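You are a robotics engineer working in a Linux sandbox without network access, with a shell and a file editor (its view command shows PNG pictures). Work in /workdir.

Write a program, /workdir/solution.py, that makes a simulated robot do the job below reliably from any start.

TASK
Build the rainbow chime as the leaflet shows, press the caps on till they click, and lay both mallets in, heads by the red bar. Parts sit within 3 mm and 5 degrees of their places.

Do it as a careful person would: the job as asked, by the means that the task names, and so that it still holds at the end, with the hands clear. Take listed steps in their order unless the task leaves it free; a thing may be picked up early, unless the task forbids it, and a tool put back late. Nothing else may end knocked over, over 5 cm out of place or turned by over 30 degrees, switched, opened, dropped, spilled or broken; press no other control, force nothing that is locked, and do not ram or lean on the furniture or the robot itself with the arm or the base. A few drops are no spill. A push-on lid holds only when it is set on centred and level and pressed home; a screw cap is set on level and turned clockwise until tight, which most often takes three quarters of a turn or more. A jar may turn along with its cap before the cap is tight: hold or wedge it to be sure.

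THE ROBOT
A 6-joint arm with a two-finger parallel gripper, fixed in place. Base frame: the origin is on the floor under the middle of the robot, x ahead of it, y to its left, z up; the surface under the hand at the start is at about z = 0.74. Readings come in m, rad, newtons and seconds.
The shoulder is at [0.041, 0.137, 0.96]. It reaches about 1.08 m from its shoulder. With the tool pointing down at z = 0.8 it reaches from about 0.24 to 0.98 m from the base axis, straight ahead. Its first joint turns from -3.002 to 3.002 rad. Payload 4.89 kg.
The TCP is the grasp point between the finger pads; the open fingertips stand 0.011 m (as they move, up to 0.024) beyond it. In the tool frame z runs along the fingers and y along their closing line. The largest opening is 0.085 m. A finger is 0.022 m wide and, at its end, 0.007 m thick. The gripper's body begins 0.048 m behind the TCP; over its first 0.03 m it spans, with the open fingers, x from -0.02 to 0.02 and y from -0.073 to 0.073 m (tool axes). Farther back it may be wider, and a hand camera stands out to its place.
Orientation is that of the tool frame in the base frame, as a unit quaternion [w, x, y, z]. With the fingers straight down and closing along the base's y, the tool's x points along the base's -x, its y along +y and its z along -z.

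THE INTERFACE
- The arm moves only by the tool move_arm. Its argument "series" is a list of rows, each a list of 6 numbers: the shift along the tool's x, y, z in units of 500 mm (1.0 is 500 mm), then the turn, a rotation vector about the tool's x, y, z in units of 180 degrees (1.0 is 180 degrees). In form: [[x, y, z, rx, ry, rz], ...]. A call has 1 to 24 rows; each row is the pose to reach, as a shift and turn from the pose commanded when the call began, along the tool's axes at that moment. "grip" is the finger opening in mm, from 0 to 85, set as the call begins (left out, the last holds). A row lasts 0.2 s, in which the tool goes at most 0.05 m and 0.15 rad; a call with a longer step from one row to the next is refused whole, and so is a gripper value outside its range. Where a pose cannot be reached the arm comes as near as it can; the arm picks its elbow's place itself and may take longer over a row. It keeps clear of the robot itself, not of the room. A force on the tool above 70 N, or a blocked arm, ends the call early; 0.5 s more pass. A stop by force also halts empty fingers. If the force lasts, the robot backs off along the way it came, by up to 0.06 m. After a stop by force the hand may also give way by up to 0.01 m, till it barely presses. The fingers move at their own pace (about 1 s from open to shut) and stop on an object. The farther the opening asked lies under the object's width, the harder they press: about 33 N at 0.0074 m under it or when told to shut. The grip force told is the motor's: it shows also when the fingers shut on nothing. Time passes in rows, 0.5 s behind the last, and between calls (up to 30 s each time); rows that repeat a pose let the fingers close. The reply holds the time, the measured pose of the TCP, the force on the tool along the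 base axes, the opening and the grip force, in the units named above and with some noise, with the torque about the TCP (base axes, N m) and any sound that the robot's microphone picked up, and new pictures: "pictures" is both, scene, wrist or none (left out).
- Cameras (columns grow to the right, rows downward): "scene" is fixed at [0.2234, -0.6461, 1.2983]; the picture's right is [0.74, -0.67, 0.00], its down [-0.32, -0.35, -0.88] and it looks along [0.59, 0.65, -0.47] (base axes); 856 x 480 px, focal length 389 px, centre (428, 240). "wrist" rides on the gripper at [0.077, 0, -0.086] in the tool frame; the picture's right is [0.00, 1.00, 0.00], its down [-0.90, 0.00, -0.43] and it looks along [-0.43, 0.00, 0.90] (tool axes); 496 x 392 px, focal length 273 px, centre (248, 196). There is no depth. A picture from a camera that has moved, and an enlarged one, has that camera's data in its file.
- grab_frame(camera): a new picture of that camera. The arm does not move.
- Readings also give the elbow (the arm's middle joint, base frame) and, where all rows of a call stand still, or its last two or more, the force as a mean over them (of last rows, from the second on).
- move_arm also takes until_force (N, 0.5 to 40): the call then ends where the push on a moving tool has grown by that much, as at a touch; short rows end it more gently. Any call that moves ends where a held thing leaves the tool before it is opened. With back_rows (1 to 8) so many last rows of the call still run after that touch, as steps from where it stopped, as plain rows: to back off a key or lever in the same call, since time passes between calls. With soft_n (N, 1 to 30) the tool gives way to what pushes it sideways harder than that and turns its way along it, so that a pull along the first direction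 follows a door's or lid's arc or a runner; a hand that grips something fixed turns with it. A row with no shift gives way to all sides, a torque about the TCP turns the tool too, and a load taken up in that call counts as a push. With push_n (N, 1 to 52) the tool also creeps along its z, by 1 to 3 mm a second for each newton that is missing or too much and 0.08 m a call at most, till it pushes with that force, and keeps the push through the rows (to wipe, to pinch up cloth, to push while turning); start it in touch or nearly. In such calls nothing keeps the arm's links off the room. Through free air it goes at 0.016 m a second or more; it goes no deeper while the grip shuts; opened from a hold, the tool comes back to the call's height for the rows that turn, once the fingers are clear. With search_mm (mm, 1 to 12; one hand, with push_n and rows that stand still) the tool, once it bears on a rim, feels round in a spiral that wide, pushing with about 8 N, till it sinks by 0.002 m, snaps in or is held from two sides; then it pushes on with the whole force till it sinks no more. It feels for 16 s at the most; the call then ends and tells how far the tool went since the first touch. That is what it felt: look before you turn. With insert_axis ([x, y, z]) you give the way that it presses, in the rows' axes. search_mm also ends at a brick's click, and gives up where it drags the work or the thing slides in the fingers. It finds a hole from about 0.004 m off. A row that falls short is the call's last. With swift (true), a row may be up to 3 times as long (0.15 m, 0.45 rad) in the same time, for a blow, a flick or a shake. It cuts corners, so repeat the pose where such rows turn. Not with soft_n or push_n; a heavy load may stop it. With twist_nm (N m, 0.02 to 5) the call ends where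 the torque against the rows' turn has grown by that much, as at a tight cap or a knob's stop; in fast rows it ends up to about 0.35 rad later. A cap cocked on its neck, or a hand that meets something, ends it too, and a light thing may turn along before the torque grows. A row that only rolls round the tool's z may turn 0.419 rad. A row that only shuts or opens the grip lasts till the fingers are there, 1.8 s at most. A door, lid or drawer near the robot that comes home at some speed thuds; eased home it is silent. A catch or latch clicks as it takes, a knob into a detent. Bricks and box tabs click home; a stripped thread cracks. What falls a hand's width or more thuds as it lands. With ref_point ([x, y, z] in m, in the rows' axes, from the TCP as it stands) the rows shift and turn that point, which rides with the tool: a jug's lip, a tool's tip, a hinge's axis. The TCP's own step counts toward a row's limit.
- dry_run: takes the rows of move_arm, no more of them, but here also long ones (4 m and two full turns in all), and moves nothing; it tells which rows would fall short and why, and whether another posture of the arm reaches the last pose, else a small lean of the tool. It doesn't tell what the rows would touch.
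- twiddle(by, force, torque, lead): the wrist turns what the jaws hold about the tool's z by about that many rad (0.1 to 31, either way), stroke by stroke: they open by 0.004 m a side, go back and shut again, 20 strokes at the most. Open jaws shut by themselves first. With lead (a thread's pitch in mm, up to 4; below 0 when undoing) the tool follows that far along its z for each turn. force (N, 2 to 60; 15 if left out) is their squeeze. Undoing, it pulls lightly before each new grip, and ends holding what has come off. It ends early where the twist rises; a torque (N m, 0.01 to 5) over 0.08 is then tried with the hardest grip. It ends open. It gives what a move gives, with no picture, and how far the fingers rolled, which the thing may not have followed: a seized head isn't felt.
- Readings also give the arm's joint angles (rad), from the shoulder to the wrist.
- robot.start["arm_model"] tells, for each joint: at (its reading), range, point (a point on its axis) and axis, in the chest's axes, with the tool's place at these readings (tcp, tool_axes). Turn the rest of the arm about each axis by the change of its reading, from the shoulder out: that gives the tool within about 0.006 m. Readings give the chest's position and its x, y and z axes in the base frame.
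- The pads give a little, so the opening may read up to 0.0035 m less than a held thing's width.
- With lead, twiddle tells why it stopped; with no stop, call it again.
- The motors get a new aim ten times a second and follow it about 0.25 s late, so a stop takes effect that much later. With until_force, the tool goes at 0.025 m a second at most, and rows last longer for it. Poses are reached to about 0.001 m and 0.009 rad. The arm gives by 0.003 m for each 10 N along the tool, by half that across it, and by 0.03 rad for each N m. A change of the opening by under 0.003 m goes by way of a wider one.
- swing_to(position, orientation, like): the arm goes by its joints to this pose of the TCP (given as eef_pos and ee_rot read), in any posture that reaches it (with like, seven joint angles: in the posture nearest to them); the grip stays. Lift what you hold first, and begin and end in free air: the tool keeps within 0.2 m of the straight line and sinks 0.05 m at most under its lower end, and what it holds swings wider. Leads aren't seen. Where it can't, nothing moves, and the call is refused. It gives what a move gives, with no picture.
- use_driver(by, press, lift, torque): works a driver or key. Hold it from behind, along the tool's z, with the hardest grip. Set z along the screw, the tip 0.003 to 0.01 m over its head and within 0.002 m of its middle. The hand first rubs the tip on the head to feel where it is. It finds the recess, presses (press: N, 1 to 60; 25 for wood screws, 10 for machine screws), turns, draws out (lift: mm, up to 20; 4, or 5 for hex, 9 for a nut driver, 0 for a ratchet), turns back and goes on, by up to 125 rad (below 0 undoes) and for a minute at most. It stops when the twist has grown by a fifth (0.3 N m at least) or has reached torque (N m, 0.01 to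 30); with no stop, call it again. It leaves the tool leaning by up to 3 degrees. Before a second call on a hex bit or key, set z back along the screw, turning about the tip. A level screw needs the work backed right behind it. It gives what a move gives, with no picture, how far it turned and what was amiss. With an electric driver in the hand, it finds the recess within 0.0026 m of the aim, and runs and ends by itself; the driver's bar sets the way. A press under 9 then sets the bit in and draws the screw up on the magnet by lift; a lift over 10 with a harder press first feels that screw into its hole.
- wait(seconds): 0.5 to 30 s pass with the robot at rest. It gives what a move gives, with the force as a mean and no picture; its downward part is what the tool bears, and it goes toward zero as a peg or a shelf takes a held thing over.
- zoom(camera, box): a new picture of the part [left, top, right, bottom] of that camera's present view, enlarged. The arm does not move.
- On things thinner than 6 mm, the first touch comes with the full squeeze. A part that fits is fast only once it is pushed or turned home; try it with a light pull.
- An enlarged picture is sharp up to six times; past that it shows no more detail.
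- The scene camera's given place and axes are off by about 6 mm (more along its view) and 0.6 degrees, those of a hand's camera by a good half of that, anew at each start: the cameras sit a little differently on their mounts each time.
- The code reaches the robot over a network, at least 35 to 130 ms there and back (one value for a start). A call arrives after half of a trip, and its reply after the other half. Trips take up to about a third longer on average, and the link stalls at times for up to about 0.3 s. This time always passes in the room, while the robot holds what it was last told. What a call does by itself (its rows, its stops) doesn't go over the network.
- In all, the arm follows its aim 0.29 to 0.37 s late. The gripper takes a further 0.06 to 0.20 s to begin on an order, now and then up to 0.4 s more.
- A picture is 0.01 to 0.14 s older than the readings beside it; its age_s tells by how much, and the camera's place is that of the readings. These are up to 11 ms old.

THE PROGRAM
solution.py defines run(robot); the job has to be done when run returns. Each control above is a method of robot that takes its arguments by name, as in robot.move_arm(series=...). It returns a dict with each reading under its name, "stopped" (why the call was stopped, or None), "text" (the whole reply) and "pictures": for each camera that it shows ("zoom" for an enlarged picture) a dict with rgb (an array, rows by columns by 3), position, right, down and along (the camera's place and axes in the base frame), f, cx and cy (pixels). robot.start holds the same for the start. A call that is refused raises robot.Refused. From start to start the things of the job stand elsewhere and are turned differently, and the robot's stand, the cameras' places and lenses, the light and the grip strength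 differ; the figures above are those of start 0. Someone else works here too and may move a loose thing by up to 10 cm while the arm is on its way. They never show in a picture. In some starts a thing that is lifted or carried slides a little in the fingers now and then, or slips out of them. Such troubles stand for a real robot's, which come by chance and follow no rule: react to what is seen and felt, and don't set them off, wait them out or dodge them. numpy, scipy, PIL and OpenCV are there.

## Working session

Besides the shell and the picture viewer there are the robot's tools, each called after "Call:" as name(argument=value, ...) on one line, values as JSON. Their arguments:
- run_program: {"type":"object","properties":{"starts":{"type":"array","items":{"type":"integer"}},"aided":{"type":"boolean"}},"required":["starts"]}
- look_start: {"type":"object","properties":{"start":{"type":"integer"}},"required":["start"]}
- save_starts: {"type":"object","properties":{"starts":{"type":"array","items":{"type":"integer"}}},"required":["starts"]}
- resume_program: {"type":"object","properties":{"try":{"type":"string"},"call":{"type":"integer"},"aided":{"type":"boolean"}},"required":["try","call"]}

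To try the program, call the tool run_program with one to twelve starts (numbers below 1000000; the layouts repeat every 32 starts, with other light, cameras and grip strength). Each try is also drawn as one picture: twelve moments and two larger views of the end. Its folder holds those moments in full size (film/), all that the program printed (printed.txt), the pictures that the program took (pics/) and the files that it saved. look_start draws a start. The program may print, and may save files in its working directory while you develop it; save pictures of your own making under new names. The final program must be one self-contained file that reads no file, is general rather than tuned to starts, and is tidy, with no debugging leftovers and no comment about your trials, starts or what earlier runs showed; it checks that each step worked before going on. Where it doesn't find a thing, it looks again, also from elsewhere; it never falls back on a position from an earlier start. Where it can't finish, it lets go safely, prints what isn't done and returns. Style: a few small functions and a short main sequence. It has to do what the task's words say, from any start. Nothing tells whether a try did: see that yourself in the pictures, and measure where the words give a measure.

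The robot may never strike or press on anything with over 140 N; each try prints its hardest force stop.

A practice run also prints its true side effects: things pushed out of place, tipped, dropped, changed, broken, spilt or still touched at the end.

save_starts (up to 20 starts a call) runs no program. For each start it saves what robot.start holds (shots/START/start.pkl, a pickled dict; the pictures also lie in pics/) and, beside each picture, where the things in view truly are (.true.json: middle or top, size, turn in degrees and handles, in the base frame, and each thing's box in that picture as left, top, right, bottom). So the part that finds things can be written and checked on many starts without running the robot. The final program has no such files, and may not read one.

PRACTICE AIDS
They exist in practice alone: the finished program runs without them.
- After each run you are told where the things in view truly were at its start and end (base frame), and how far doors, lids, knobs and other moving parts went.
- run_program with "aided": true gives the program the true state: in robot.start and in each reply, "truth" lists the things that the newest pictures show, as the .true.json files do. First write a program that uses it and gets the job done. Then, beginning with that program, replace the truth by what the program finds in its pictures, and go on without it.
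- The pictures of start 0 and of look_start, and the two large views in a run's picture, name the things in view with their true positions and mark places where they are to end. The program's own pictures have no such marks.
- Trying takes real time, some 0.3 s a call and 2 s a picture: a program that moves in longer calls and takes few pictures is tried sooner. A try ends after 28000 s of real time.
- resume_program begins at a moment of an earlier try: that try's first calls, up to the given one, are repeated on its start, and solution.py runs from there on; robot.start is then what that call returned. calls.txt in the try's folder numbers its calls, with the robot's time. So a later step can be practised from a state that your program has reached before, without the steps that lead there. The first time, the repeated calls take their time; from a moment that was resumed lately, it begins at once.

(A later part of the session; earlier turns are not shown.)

```bash
cd /workdir && ls -la . src dev runs && wc -l src/*.py dev/*.py && cat src/a_geometry.py src/b_kit.py
```

```text
.:
total 44
drwxr-xr-x  9 agent agent 4096 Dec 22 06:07 .
drwxr-xr-x 22 root  root  4096 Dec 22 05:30 ..
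drwxr-xr-x  2 agent agent 4096 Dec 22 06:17 dev
drwxr-xr-x  2 agent agent 4096 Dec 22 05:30 pics
drwxr-xr-x 19 agent agent 4096 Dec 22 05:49 runs
drwxr-xr-x 18 agent agent 4096 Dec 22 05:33 shots
-rw-r--r--  1 agent agent 6265 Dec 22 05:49 solution.py
drwxr-xr-x  2 agent agent 4096 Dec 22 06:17 src
drwxr-xr-x  3 agent agent 4096 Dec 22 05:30 start0
drwxr-xr-x  2 agent agent 4096 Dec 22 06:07 tmp

dev:
total 96
drwxr-xr-x 2 agent agent 4096 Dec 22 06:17 .
drwxr-xr-x 9 agent agent 4096 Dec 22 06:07 ..
-rw-r--r-- 1 agent agent 2323 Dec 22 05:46 base_lib.py
-rw-r--r-- 1 agent agent  434 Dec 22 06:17 build.py
-rw-r--r-- 1 agent agent  870 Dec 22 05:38 cal1.py
-rw-r--r-- 1 agent agent 3358 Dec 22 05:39 cal2.py
-rw-r--r-- 1 agent agent 1986 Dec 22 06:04 col.py
-rw-r--r-- 1 agent agent 2557 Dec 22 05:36 ex1.py
-rw-r--r-- 1 agent agent 2963 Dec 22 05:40 ex2.py
-rw-r--r-- 1 agent agent  927 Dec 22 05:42 ex3.py
-rw-r--r-- 1 agent agent  728 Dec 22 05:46 ex4.py
-rw-r--r-- 1 agent agent 3942 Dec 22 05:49 ex5.py
-rw-r--r-- 1 agent agent 1086 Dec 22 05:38 mont.py
-rw-r--r-- 1 agent agent 2415 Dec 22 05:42 off.py
-rw-r--r-- 1 agent agent 2723 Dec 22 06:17 t.py
-rw-r--r-- 1 agent agent  192 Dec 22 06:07 t1.py
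-rw-r--r-- 1 agent agent  969 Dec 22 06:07 t2.py
-rw-r--r-- 1 agent agent  488 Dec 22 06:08 t3.py
-rw-r--r-- 1 agent agent  948 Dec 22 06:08 t4.py
-rw-r--r-- 1 agent agent  525 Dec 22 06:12 t5.py
-rw-r--r-- 1 agent agent  824 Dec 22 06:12 t6.py
-rw-r--r-- 1 agent agent  792 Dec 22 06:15 t7.py
-rw-r--r-- 1 agent agent 1603 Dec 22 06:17 t8.py
-rw-r--r-- 1 agent agent 2242 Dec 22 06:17 tail.py

runs:
total 76
drwxr-xr-x 19 agent agent 4096 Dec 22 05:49 .
drwxr-xr-x  9 agent agent 4096 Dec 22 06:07 ..
drwxr-xr-x  4 agent agent 4096 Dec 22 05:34 002_start0
drwxr-xr-x  4 agent agent 4096 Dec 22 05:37 003_start0
drwxr-xr-x  4 agent agent 4096 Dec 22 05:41 004_start0
drwxr-xr-x  4 agent agent 4096 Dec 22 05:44 005_start0
drwxr-xr-x  4 agent agent 4096 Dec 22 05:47 006_start0
drwxr-xr-x  4 agent agent 4096 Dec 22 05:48 006_start1
drwxr-xr-x  4 agent agent 4096 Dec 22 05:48 006_start11
drwxr-xr-x  4 agent agent 4096 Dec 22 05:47 006_start12
drwxr-xr-x  4 agent agent 4096 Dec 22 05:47 006_start13
drwxr-xr-x  4 agent agent 4096 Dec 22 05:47 006_start14
drwxr-xr-x  4 agent agent 4096 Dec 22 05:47 006_start2
drwxr-xr-x  4 agent agent 4096 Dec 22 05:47 006_start3
drwxr-xr-x  4 agent agent 4096 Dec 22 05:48 006_start4
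drwxr-xr-x  4 agent agent 4096 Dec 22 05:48 006_start5
drwxr-xr-x  4 agent agent 4096 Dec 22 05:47 006_start8
drwxr-xr-x  4 agent agent 4096 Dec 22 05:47 006_start9
drwxr-xr-x  4 agent agent 4096 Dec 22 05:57 007_start0

src:
total 64
drwxr-xr-x 2 agent agent  4096 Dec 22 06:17 .
drwxr-xr-x 9 agent agent  4096 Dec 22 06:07 ..
-rw-r--r-- 1 agent agent  1402 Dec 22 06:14 a_geometry.py
-rw-r--r-- 1 agent agent  6410 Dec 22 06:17 b_kit.py
-rw-r--r-- 1 agent agent 11650 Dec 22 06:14 c_vision.py
-rw-r--r-- 1 agent agent  5596 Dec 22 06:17 d_arm.py
-rw-r--r-- 1 agent agent  2681 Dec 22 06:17 e_plan.py
-rw-r--r-- 1 agent agent 18256 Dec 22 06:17 f_job.py
   52 src/a_geometry.py
  125 src/b_kit.py
  222 src/c_vision.py
  117 src/d_arm.py
   60 src/e_plan.py
  344 src/f_job.py
   47 dev/base_lib.py
    8 dev/build.py
   18 dev/cal1.py
   64 dev/cal2.py
   37 dev/col.py
   40 dev/ex1.py
   54 dev/ex2.py
   19 dev/ex3.py
   15 dev/ex4.py
   62 dev/ex5.py
   24 dev/mont.py
   45 dev/off.py
   51 dev/t.py
    4 dev/t1.py
   17 dev/t2.py
    7 dev/t3.py
   12 dev/t4.py
    9 dev/t5.py
   15 dev/t6.py
   10 dev/t7.py
   27 dev/t8.py
   44 dev/tail.py
 1549 total
"""Builds the rainbow chime by the wrist camera and the force sensor. Lengths are in mm."""
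import itertools
from dataclasses import dataclass, field
from functools import cached_property

import cv2
import numpy as np
from numpy.linalg import inv, norm
from scipy.ndimage import gaussian_filter1d
from scipy.spatial.transform import Rotation

DEG = np.pi / 180
X, Y, Z = np.eye(3)
RANDOM = np.random.default_rng(0)


# ---------------------------------------------------------------- poses (4 x 4 matrices)

def pose(xyz=(0, 0, 0), turn=(0, 0, 0)):
    out = np.eye(4)
    out[:3, :3] = cv2.Rodrigues(np.array(turn, float))[0]
    out[:3, 3] = xyz
    return out


def spin(axis, degrees):
    return pose(turn=axis * degrees * DEG)


def apply(frame, points):
    return points @ frame[:3, :3].T + frame[:3, 3]


def raised(frame, height):
    return pose(Z * height) @ frame


def gap(a, b):
    """Shift and rotation vector that lead from a to b, in a's axes."""
    step = inv(a) @ b
    return np.r_[step[:3, 3], Rotation.from_matrix(step[:3, :3]).as_rotvec()]


def nudged(frame, step, axes=np.eye(3)):
    """The frame shifted and turned about its own origin by a 6-vector given in these axes."""
    out = pose(turn=axes @ step[3:]) @ frame
    out[:3, 3] = frame[:3, 3] + axes @ step[:3]
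    return out


def unit(vectors):
    return vectors / (norm(vectors, axis=-1, keepdims=True) + 1e-9)


# ---------------------------------------------------------------- the kit and the hand

def box(xs, ys, zs):
    return np.array(list(itertools.product(xs, ys, zs)), float)


def circle(x, y, z, radius, count=32):
    angle = np.linspace(0, 2 * np.pi, count, endpoint=False)
    return np.c_[x + radius * np.cos(angle), y + radius * np.sin(angle), np.full(count, z)]


def lathe(*rings):
    """A round solid about z, from (z, radius) pairs."""
    return np.vstack([circle(0, 0, z, radius) for z, radius in rings])


def pin_offset(note):
    return 33.6 - 1.8333 * note


def both_ways(turns):
    return [spin(Z, angle) @ turn for angle in (0, 180) for turn in turns]


@dataclass(eq=False)
class Shape:
    """A kind of thing, about its middle: x runs along it and z is up."""
    name: str
    solids: list                                 # convex pieces, each a set of corners
    colours: list                                # (hue, saturation, value), each the four corners of a ramp
    marks: list = field(default_factory=list)    # outlines on its upper faces
    turns: list = field(default_factory=list)    # turns in which it fills its place just as well
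    jaws: list = field(default_factory=list)     # lines along which the fingers may close on it
    stand: float = 0                             # its usual height over the table
    grip: float = 0                              # where along x it is held
    dip: float = 0                               # how far under its middle the fingertips reach
    entry: float = 0                             # how far it sinks from the first touch to its seat

    @property
    def corners(self):
        return np.vstack(self.solids)

    @property
    def size(self):
        return np.ptp(self.corners, axis=0)

    def at(self, frame):
        return [apply(frame, solid) for solid in self.solids]


def bar(note, colour, hue, spread):
    half = (121.4 - 6.667 * note) / 2
    paint = ((hue - spread - 6, hue - spread, hue + spread, hue + spread + 6), (.2, .45, 2, 3), (.2, .4, 8, 9))
    return Shape(colour + " bar", [box((-half, half), (-12.5, 12.5), (-4, 4))], [paint],
                 [circle(side * pin_offset(note), 0, 4, 3.1) for side in (-1, 1)],
                 both_ways([np.eye(4)]), [Y], stand=10, dip=4, entry=17)


def rectangle(xs, ys, z):
    return box(xs, ys, [z])[[0, 1, 3, 2]]


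NOTES = range(-3, 4)
ANY_HUE = (-99, -98, 400, 401)
PALE_WOOD = ((20, 26, 40, 46), (.15, .3, .55, .7), (.4, .8, 8, 9))
DARK_WOOD = ((2, 10, 26, 31), (.2, .35, 2, 3), (.05, .15, 1.1, 1.4))
ANY_WOOD = ((10, 18, 40, 46), (.25, .4, 2, 3), (.1, .2, 8, 9))
WHITE = (ANY_HUE, (-2, -1, .25, .4), (.7, 1.9, 8, 9))
BLACK = (ANY_HUE, (-2, -1, .25, .4), (-2, -1, .5, .7))
GREY = (ANY_HUE, (-2, -1, .17, .27), (-2, -1, 1.25, 1.5))
TEETH = [((-11.5, 11.5), (-8.5, 8.5)), ((22.5, 31.75), (24.8, 31.75)), ((-31.75, -22.5), (-31.75, -24.8))]

BARS = [bar(note, *paint) for note, paint in zip(NOTES, [
    ("red", 0, 9), ("orange", 27, 8), ("yellow", 52, 8), ("green", 120, 25),
    ("teal", 181, 14), ("blue", 223, 14), ("purple", 282, 20)])]
STRIP = Shape("cork strip", [box((-140, 140), (-8, 8), (-4, 4))], [PALE_WOOD],
              [circle(42.04 * note, 0, 4, 2.8) for note in NOTES],
              both_ways([spin(X, angle) for angle in (0, -4, 4)]), [Y], stand=10, dip=2.5, entry=25)
CAP = Shape("cap", [lathe((-7.5, 7.5), (4.5, 7.5), (7.5, 5))], [WHITE], [circle(0, 0, 7.5, 5)],
            [spin(Z, angle) for angle in range(0, 360, 15)], circle(0, 0, 0, 1, 24)[:12], dip=5, entry=7.5)
CRADLE = Shape("cradle", [box((-31.75, 31.75), (-6.8, 6.8), (-13.75, 5.45))]
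               + [np.vstack([box(foot, (-6.8, 6.8), [5.45]), box(top, (-6.8, 6.8), [13.75])]) for foot, top in TEETH],
               [DARK_WOOD], [rectangle(top, (-6.8, 6.8), 13.75) for _, top in TEETH],
               both_ways([np.eye(4)]), [Y, X], dip=2.5, entry=8)
MALLET = Shape("mallet", [apply(spin(Y, 90), lathe((-84, 5), (107.5, 5))),
                          apply(pose((-95.5, 0, 0)), lathe(*circle(0, 0, 0, 12, 24)[:13, :2]))],
               [PALE_WOOD, BLACK], [], [spin(X, angle) for angle in range(-30, 31, 10)], [Y],
               stand=12, grip=-20, dip=7, entry=10)
BASE = Shape("base", [np.vstack([circle(u, v, z, 8, 24) for u, v, z in box((-147, 147), (-147, 67), (-18, 0))])],
             [ANY_WOOD], [circle(42 * note, 0, 0, 8) for note in NOTES]
             + [rectangle((u - 7.45, u + 7.45), (-146.5, -81.7), 0) for u in (-65, 65)])
RAIL = Shape("rail", [box((-145, 145), (-9, 9), (-7, 7))], [])
LEAFLET_FOOT = Shape("leaflet", [box((-210, 210), (-15, 15), (0, 1))], [(ANY_HUE, (-2, -1, .3, .45), (1.1, 1.35, 8, 9))])
LEAFLET = Shape("leaflet", [box((-220, 220), (0, 300), (0, 1))], [])
PIN = Shape("pin", [box((-2, 2), (-2, 2), (-17, 0))], [])

# Places in the base's frame: the origin is its green dot, x runs from red to purple and y to the tall pins.
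ROWS = [pose((0, side * 33.6, 0), Z * side * -2.5 * DEG) for side in (1, -1)]
FIXTURES = [(RAIL, raised(row, 7)) for row in ROWS] + [
    (PIN, pose((42 * note, side * pin_offset(note), 35 + 4 * side))) for note in NOTES for side in (1, -1)]
STEPS = [[(STRIP, raised(row, 18)) for row in ROWS],
         [(shape, pose((42 * note, 0, 26), Z * 90 * DEG)) for note, shape in zip(NOTES, BARS)],
         [(CAP, pose((42 * note, pin_offset(note), 39))) for note in NOTES],
         [(CRADLE, pose((u, -114.1, 5.75), Z * 90 * DEG)) for u in (-65, 65)],
         [(MALLET, pose((-7.5, v, 16.2))) for v in (-97, -131)]]

# The rest of the hand, in the tool frame: body, camera, its bracket and the wrist.
BODY = [box((-38, 38), (-45, 45), (-150, -70)), box((58, 100), (-18, 18), (-118, -76)),
        box((0, 80), (-15, 15), (-118, -90)), box((-50, 50), (-50, 50), (-290, -150))]


def fingertip(opening):
    """How far the fingertips stand beyond the TCP."""
    return np.sqrt(57.15 ** 2 - (opening / 2 - 4.9) ** 2) - 33.4


def fingers(opening):
    """The fingers as boxes in the tool frame, from the pads back to the hand's body."""
    y, z = opening / 2, fingertip(opening)
    one = [box((-11, 11), (y, y + 7), (z - 38, z)), box((-7.5, 7.5), (y + 7, y + 15), (z - 38, z - 12)),
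           box((-13, 13), (y + 1, y + 19), (-70, z - 40)), box((-8, 8), (y + 10, min(y + 44, 73)), (-70, z - 39)),
           box((-20, 20), (8, 73), (-80, -48))]
    return one + [solid * (1, -1, 1) for solid in one]
```

```bash
cd /workdir && cat src/c_vision.py
```

```text
# ---------------------------------------------------------------- pictures

def camera_turn(picture):
    return Rotation.from_matrix(np.array([picture[name] for name in ("right", "down", "along")]).T).as_rotvec()


class View:
    """A wrist picture with the hand's state. mount, shared by all views, leads from the TCP to the camera."""

    def __init__(self, picture, tool, opening, mount):
        self.given = pose(tool[:3, 3], camera_turn(picture))
        self.focal, self.centre = picture["f"], np.array([picture["cx"], picture["cy"]]) - .5
        self.tool, self.opening, self.mount = tool, opening, mount
        self.rgb = cv2.GaussianBlur(picture["rgb"].astype(np.float32), (0, 0), .6)
        self.tone = (self.rgb - .6 * self.rgb.mean(2, keepdims=True)) / np.percentile(self.rgb, 70)
        self.raw = picture["rgb"]  #D

    @property
    def eye(self):
        return (self.given @ self.mount)[:3, 3]

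    def project(self, points, step=np.zeros(6)):
        local = apply(inv(self.given @ self.mount @ pose(step[:3], step[3:])), points)
        return local[..., :2] / np.maximum(local[..., 2:], 5) * self.focal + self.centre

    def hidden(self, screens=()):
        """The mask of the pixels on or near the fingers, the screens and the picture's rim."""
        solids = [apply(self.tool, solid) for solid in fingers(self.opening)] + list(screens)
        return cv2.dilate(self.cover(solids), np.ones((7, 7), np.uint8), borderValue=1)

    def cover(self, solids):
        """The mask of the pixels that these solids fill."""
        mask = np.zeros(self.rgb.shape[:2], np.uint8)
        for solid in solids:
            cv2.fillConvexPoly(mask, cv2.convexHull(np.int32(self.project(solid) * 8)), 1, shift=3)
        return mask

    @cached_property
    def hsv(self):
        """Hue (-30 to 330), saturation and value, with the grey table taken as neutral and of value 1."""
        pixels = self.rgb[self.hidden() == 0]
        grey = pixels[(np.ptp(pixels, axis=1) < .22 * pixels.max(1)) & (pixels.max(1) > 35)]
        hsv = cv2.cvtColor(self.rgb / np.median(grey if len(grey) > 500 else pixels.mean(1), axis=0), cv2.COLOR_RGB2HSV)
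        hsv[..., 0] = (hsv[..., 0] + 30) % 360 - 30
        return hsv


def sample(image, pixels, outside=0):
    flat = np.float32(pixels).reshape(-1, pixels.shape[-2], 2)
    values = cv2.remap(image, flat, None, cv2.INTER_LINEAR, borderValue=outside)
    return values.reshape(pixels.shape[:-1] + image.shape[2:])


def likeness(view, colour):
    """From 0 to 1, how well each pixel has the colour."""
    return np.float32(np.prod([np.interp(view.hsv[..., i], ramp, (0, 1, 1, 0)) for i, ramp in enumerate(colour)], axis=0))


def floor_grid(centre, radius, pitch):
    steps = np.arange(-radius, radius + 1, pitch)
    return centre + steps[None, :, None] * X + steps[:, None, None] * Y


def from_above(views, images, grid):
    """The images laid on the grid's points, the nearest view counting most; 0 where none shows a point."""
    total, weight = 0, 0
    for view, image in zip(views, images):
        pixels = view.project(grid)
        near = np.float32(300 / norm(grid - view.eye, axis=-1)) ** 4
        shown = near * (sample(1 - view.hidden(), pixels) > 0)
        total, weight = total + shown * sample(image, pixels), weight + shown
    return np.float32(total / (weight + 1e-9))


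def template(shape, turn, pitch):
    """Masks, with the shape's origin in the middle, of its footprint and of the rim round that."""
    half = int(norm(shape.corners, axis=1).max() / pitch + 16 / pitch)
    inside = np.zeros((2 * half + 1,) * 2, np.uint8)
    for solid in shape.at(turn):
        cv2.fillConvexPoly(inside, cv2.convexHull(np.int32((solid[:, :2] / pitch + half) * 8)), 1, shift=3)
    away = cv2.distanceTransform(1 - inside, cv2.DIST_L2, 3) * pitch
    return inside > 0, (away > 3) & (away < 13)


def contrast(shape, turn, pitch, maps, at):
    """How well the shape stands out at a cell: in its own colours, unlike each side of its rim, on the table."""
    inside, rim = template(shape, turn, pitch)
    *likes, grey = [cv2.getRectSubPix(image, inside.shape, (float(at[1]), float(at[0]))) for image in maps]
    local = apply(inv(turn), floor_grid(0, len(inside) // 2 * pitch, pitch)) - shape.corners.mean(0) * Y
    side = np.where(abs(local[..., 0]) - shape.size[0] / 2 > abs(local[..., 1]) - shape.size[1] / 2,
                    2 * np.sign(local[..., 0]), np.sign(local[..., 1]))
    like = np.max(likes, axis=0)
    around = [like[rim & (side == which)].mean() for which in (-2, -1, 1, 2) if (rim & (side == which)).any()]
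    own = likes[0][inside].mean()
    if shape is MALLET:
        own = min(likes[0][inside & (local[..., 0] > -80)].mean(), likes[1][inside & (local[..., 0] < -84)].mean())
    return (own - (np.mean(around) + max(around)) / 2) * (.4 + .6 * grey[rim].mean())


def spot(shape, views, centre, radius, rest=np.eye(4)):
    """Rough poses of the shape, lying as rest says, round a point on its floor: (score, pose), best first."""
    pitch = 4 if shape is BASE else 2
    radius = (radius + shape.size[0] / 2) // pitch * pitch
    grid = floor_grid(centre - Z * apply(rest, shape.corners)[:, 2].min(), radius, pitch)
    maps = [from_above(views, [likeness(view, colour) for view in views], grid) for colour in shape.colours + [GREY]]
    like = np.max(maps[:-1], axis=0)
    best, angles = np.zeros(like.shape), np.zeros(like.shape)
    step = 360 if shape is CAP else np.clip(60 * shape.size[1] / shape.size[0], 3, 6)
    for angle in np.arange(0, 360 if shape in (MALLET, BASE) else 180, step):
        inside, rim = template(shape, spin(Z, angle) @ rest, pitch)
        score = cv2.filter2D(like, -1, np.float32(inside / inside.sum() - rim / rim.sum()))
        angles[score > best] = angle
        best = np.maximum(best, score)
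    found = []
    while len(found) < (80 if shape is CAP else 16) and best.max() > .1:
        at = np.unravel_index(best.argmax(), best.shape)
        turn = spin(Z, angles[at]) @ rest
        found.append((contrast(shape, turn, pitch, maps, at), pose(grid[at]) @ turn))
        best[(abs(apply(inv(found[-1][1]), grid)) < np.maximum(shape.size * (.5, .7, .7), 14)).all(-1)] = 0
    return sorted([item for item in found if item[0] > .08], key=lambda item: -item[0])


# ---------------------------------------------------------------- fitting a shape to the edges in pictures

def along_loop(loop, pixels, spacing):
    """Evenly spaced points on a closed line, and its normals in the picture."""
    steps = np.roll(pixels, -1, axis=0) - pixels
    ends = np.r_[0, np.cumsum(norm(steps, axis=1))]
    count = int(np.clip(ends[-1] / spacing, 12, 250))
    at = (np.arange(count) + .5) * ends[-1] / count
    side = np.searchsorted(ends, at) - 1
    share = ((at - ends[side]) / np.diff(ends)[side])[:, None]
    return loop[side] * (1 - share) + np.roll(loop, -1, axis=0)[side] * share, unit(steps[side, ::-1] * (1, -1))


def outline(shape, frame, view, hidden):
    """The shape's visible edge points in its own frame, their normals in the picture and their groups."""
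    filled = view.cover(shape.at(frame))
    points, normals, groups = [], [], []
    facing = apply(inv(frame), view.eye)[2] > 20
    for index, loop in enumerate(shape.solids + shape.marks * int(facing)):
        pixels, is_solid = view.project(apply(frame, loop)), index < len(shape.solids)
        order = cv2.convexHull(np.float32(pixels), returnPoints=False)[:, 0]
        where, normal = along_loop(loop[order], pixels[order], 4)
        at = view.project(apply(frame, where))
        keep = sample(hidden, at, 1) == 0
        if is_solid:
            keep &= sample(filled, at + 2 * normal) == 0
        lengthwise = unit(view.project(apply(frame, where + X)) - at)
        points.append(where[keep])
        normals.append(normal[keep])
        groups.append((abs((lengthwise * normal).sum(1)) > .7)[keep] if is_solid else np.full(keep.sum(), 2))
    return np.vstack(points), np.vstack(normals), np.concatenate(groups)


def find_edges(view, pixels, normals, reach):
    """For each pixel, the offset of the likeliest edge along its normal, and how clear that edge is (0 to 1)."""
    offsets = np.arange(-reach - 2, reach + 2.1, .5)
    profile = sample(view.tone, pixels[:, None] + offsets[:, None] * normals[:, None])
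    slope = norm(gaussian_filter1d(profile, 1.2, axis=1, order=1, mode="nearest"), axis=2) * 2
    before, here, after = slope[:, :-2], slope[:, 1:-1], slope[:, 2:]
    offsets = offsets[1:-1]
    clear = here / (here + .02) * (here >= before) * (here >= after) * (abs(offsets) <= reach)
    at = np.arange(len(pixels)), (clear * np.sqrt(here) * np.exp(-(offsets / reach) ** 2)).argmax(1)
    fine = .25 * (before[at] - after[at]) / (before[at] - 2 * here[at] + after[at] - 1e-9)
    return offsets[at[1]] + np.clip(fine, -.25, .25), clear[at]


def match(shape, frame, view, hidden, reach):
    points, normals, groups = outline(shape, frame, view, hidden)
    if len(points) < 12:
        return None
    pixels = view.project(apply(frame, points))
    offsets, clear = find_edges(view, pixels, normals, reach)
    agree = clear * np.exp(-(offsets / 1.3) ** 2)
    support = np.mean([agree[groups == group].mean() for group in range(3) if (groups == group).sum() > 3])
    return dict(view=view, points=points, normals=normals, edges=pixels + offsets[:, None] * normals,
                weights=clear * 6 / np.sqrt(len(points) + 30), support=support)


def solve(matches, place, step, spread, slack):
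    """Robust Gauss-Newton steps. place(step) gives the thing's pose; step[6:], if any, moves the camera."""
    def misses(step):
        frame, camera = place(step), step[6:] if len(step) > 6 else np.zeros(6)
        return np.concatenate([((m["view"].project(apply(frame, m["points"]), camera) - m["edges"])
                                * m["normals"]).sum(1) for m in matches])
    probes = np.diag(spread * 1e-3)
    slopes = np.array([misses(step + probe) for probe in probes]).T
    miss = misses(step)
    slopes = (slopes - miss[:, None]) * 1e3
    weights = np.concatenate([m["weights"] for m in matches]) ** 2 / .3 ** 2
    change = np.zeros(len(step))
    for _ in range(4):
        robust = weights / (1 + ((miss + slopes @ change) / slack) ** 2)
        change = -np.linalg.solve(slopes.T * robust @ slopes + np.eye(len(step)), slopes.T * robust @ miss + step / spread)
    return step + change * spread


def fit(shape, views, guess, spread, axes=np.eye(3), screens=(), tries=1, enough=.7):
    """The pose near the guess that suits the edges best, and its support (0 to 1).

    spread is how far off the guess may be along and about the axes (mm, degrees); screens may hide the shape.
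    """
    spread, hidden = np.array(spread) * np.repeat([1, DEG], 3), [view.hidden(screens) for view in views]
    best = guess, 0
    for attempt in range(tries):
        step = RANDOM.normal(size=6) * spread * min(attempt / 8, 1)
        for reach in (9, 6, 4, 3, 2, 2):
            matches = [match(shape, nudged(guess, step, axes), *seen, reach) for seen in zip(views, hidden)]
            if None in matches:
                break
            step = solve(matches, lambda s: nudged(guess, s[:6], axes), step, spread, reach / 4)
        else:
            matches = [match(shape, nudged(guess, step, axes), *seen, 5) for seen in zip(views, hidden)]
            support = np.mean([m["support"] if m else 0 for m in matches])
            if support > best[1]:
                best = nudged(guess, step, axes), support
        if best[1] > enough:
            break
    return best
```

```bash
cd /workdir && cat src/d_arm.py src/e_plan.py
```

```text
# ---------------------------------------------------------------- the arm

SHOULDER = np.array([60, 0, 960])
TABLE = 740
DOWN = spin(Y, 180)


def posture(tool):
    """For a tool pose: how far the arm is stretched, the height of its wrist, its heading and its last joint."""
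    wrist = tool[:3, 3] - 242 * tool[:3, 2] - SHOULDER
    heading = np.arctan2(wrist[1], wrist[0]) - np.arcsin(min(134 / norm(wrist[:2]), 1))
    across = np.array([-np.sin(heading), np.cos(heading), 0])
    link = unit(np.cross(tool[:3, 2], across))
    knuckle = wrist - 100 * link - 134 * across
    return norm(knuckle), knuckle[2] + SHOULDER[2], heading, np.arctan2(tool[:3, 1] @ link, -tool[:3, 0] @ link)


def reachable(tool):
    stretch, height, _, roll = posture(tool)
    return 330 < stretch < 809 and height > TABLE + 125 and abs(roll) < 165 * DEG


def drawn_in(tool):
    """The pose, drawn toward the robot as far as the arm's length demands."""
    while posture(tool)[0] > 811:
        tool = pose(2 * unit((SHOULDER - tool[:3, 3]) * (1, 1, 0))) @ tool
    return tool


def between(a, b, shares):
    """Poses on the way from a to b, rolling the way that the last joint can go."""
    def parts(tool):
        axis = np.cross(-Z, tool[:3, 2])
        tilt = unit(axis) * np.arctan2(norm(axis), -tool[2, 2])
        level = pose(turn=-tilt) @ tool @ DOWN
        ahead = posture(tool)[2] - posture(tool)[3]
        return np.r_[tool[:3, 3], tilt, ahead + (np.arctan2(level[1, 0], level[0, 0]) - ahead + np.pi) % (2 * np.pi) - np.pi]
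    mixed = parts(a) + np.outer(shares, parts(b) - parts(a))
    return [pose(row[:3], row[3:6]) @ pose(turn=Z * row[6]) @ DOWN for row in mixed]


def in_steps(poses, stride):
    """The way through the poses, cut into rows of at most stride mm and 0.13 rad."""
    rows = []
    for a, b in zip(poses, poses[1:]):
        count = int(max(norm(gap(a, b)[:3]) / stride, norm(gap(a, b)[3:]) / .13) + .999)
        rows += between(a, b, np.arange(1, count + 1) / max(count, 1))
    return rows or poses[-1:]


class Arm:
    """Drives the robot by poses in the base frame. aim is the commanded pose, tool the measured one."""

    def __init__(self, robot):
        self.robot, self.heard, self.stopped = robot, "", False
        self.read(robot.start)
        self.aim = self.tool
        picture = robot.start["pictures"]["wrist"]
        turn = pose(turn=camera_turn(picture))
        self.mount = pose(turn[:3, :3].T @ (np.array(picture["position"]) * 1000 - self.tool[:3, 3]))
        self.eye_turn = inv(self.tool) @ pose(self.tool[:3, 3]) @ turn
        self.focal, self.frame = picture["f"], np.array(picture["rgb"].shape[1::-1])

    def read(self, reply):
        self.tool = pose(np.array(reply["eef_pos"]) * 1000, Rotation.from_quat(np.roll(reply["ee_rot"], -1)).as_rotvec())
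        self.opening, self.squeeze = reply["width"] * 1000, reply["grip_force"]
        self.force = np.array(reply["ft_force"])
        self.heard += str(reply.get("heard", ""))

    def follow(self, rows, **options):
        """Run through the poses. Returns False if the robot stopped on the way."""
        for first in range(0, len(rows), 24):
            chunk = rows[first:first + 24]
            series = [(gap(self.aim, row) / np.repeat([500, np.pi], 3)).tolist() for row in chunk]
            reply = self.robot.move_arm(series=series, **options)
            self.read(reply)
            if reply["stopped"] or norm(gap(self.tool, chunk[-1])[:3]) > 15:
                self.aim = min(in_steps([self.aim] + chunk, .25), key=lambda row: norm(row[:3, 3] - self.tool[:3, 3]))
                if norm(gap(self.aim, self.tool)[:3]) > 5:
                    self.aim = self.tool
                return False
            self.aim = chunk[-1]
        return True

    def move(self, *poses, stride=42, **options):
        rows = [drawn_in(row) for row in in_steps([self.aim, *poses], stride)]
        return self.follow(rows + rows[-1:], **options)

    def creep(self, tool, force, speed):
        """Go straight to the pose at this speed (mm/s), unless the push grows by force (N) first."""
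        return self.follow(in_steps([self.aim, tool], speed / 5), until_force=force)

    def settle(self, tool, arm_length=30):
        """Correct the pose until points up to arm_length from the TCP are where they should be."""
        for _ in range(4):
            miss = gap(self.tool, tool)
            if norm(miss[:3]) + norm(miss[3:]) * arm_length < .9:
                break
            self.aim = nudged(self.aim, gap(self.aim, self.tool) / 2, self.aim[:3, :3])
            self.move(tool, stride=1)

    def grip(self, opening):
        self.follow([self.aim], grip=float(opening))

    def picture(self, corners=None):
        """A new wrist view, enlarged on these points if they are given and small in the picture."""
        if corners is not None:
            local = apply(inv(self.tool @ self.eye_turn @ self.mount), corners)
            pixels = local[:, :2] / local[:, 2:] * self.focal + self.frame / 2
            size = self.frame * max(1 / 5, ((np.ptp(pixels, axis=0) + 36) / self.frame).max())
            if size[0] < .7 * self.frame[0]:
                corner = np.clip((pixels.min(0) + pixels.max(0) - size) / 2, 0, self.frame - size)
                reply = self.robot.zoom(camera="wrist", box=[int(edge) for edge in (*corner, *(corner + size))])
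                return View(reply["pictures"]["zoom"], self.tool, self.opening, self.mount)
        return View(self.robot.grab_frame(camera="wrist")["pictures"]["wrist"], self.tool, self.opening, self.mount)


# ---------------------------------------------------------------- choosing grasps

LEANS = [sign * angle for angle in (6, 12, 18, 24, 30, 35, 40, 45, 55) for sign in (1, -1)] + [0]
ROLLS = [sign * angle for angle in (4, 8, 12, 16, 20, 25) for sign in (1, -1)] + [0]


def cloud(shape, frame, pitch=5):
    """Points spread over the shape's upper faces."""
    def steps(values):
        return np.linspace(values.min(), values.max(), int(np.ptp(values) / pitch) + 2)
    return apply(frame, np.vstack([box(steps(s[:, 0]), steps(s[:, 1]), [s[:, 2].max()]) for s in shape.solids]))


def clearance(tool, solids, points):
    """How far the boxes round these solids of the tool frame keep from the points."""
    local = apply(inv(tool), points[norm(points - tool[:3, 3], axis=1) < 330])
    return min(np.maximum(solid.min(0) - local, local - solid.max(0)).max(1).min(initial=99) for solid in solids)


def lowest(tool, solids):
    return apply(tool, np.vstack(solids))[:, 2].min()


@dataclass
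class Grasp:
    hold: np.ndarray    # the part's pose in the tool frame
    jaw: np.ndarray     # the closing line in the part's frame
    width: float
    cost: float = 0

    def hand(self, play):
        return fingers(self.width)[:1] + fingers(self.width + play) + BODY


def grasps(shape, frame):
    """All the ways to hold the part as it lies, the plainest first."""
    middle, top = apply(frame, shape.grip * X), np.ptp(apply(frame, shape.solids[0] * (shape.size[0] < 80, 1, 1))[:, 2]) / 2
    found = []
    for jaw in np.vstack([shape.jaws, -np.array(shape.jaws)]):
        closing, width, level = frame[:3, :3] @ jaw, np.ptp(shape.solids[0] @ jaw), np.eye(4)
        if abs(closing[2]) > .55:
            continue
        along = unit(np.cross(Z, closing))
        level[:3, :3] = np.c_[along, closing, np.cross(along, closing)]
        for lean, roll, less in itertools.product(LEANS, [0] if shape is CAP else ROLLS, (0, 2, 4)):
            tool = level @ spin(X, roll) @ spin(Y, lean)
            slope = tool[2, 0]
            corner = -np.clip(16 * slope, -8, 8)
            depth = shape.dip - less - (11 - abs(corner)) * abs(slope)
            if depth + top - abs(tool[2, 1]) * width / 2 > 3:
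                tool[:3, 3] = middle - Z * depth - tool[:3, :3] @ (corner, 0, fingertip(width))
                cost = (lean / 18) ** 2 + (roll / (15 if shape is MALLET else 7)) ** 2 + less ** 2 / 5 + (width > 40) * 6
                found.append(Grasp(inv(tool) @ frame, jaw, width, cost))
    return sorted(found, key=lambda grasp: grasp.cost)


def awkwardness(tool):
    return (posture(tool)[3] / 2) ** 2 + 8 * (1 + tool[2, 2]) + max(posture(tool)[0] - 795, 0) / 10
```

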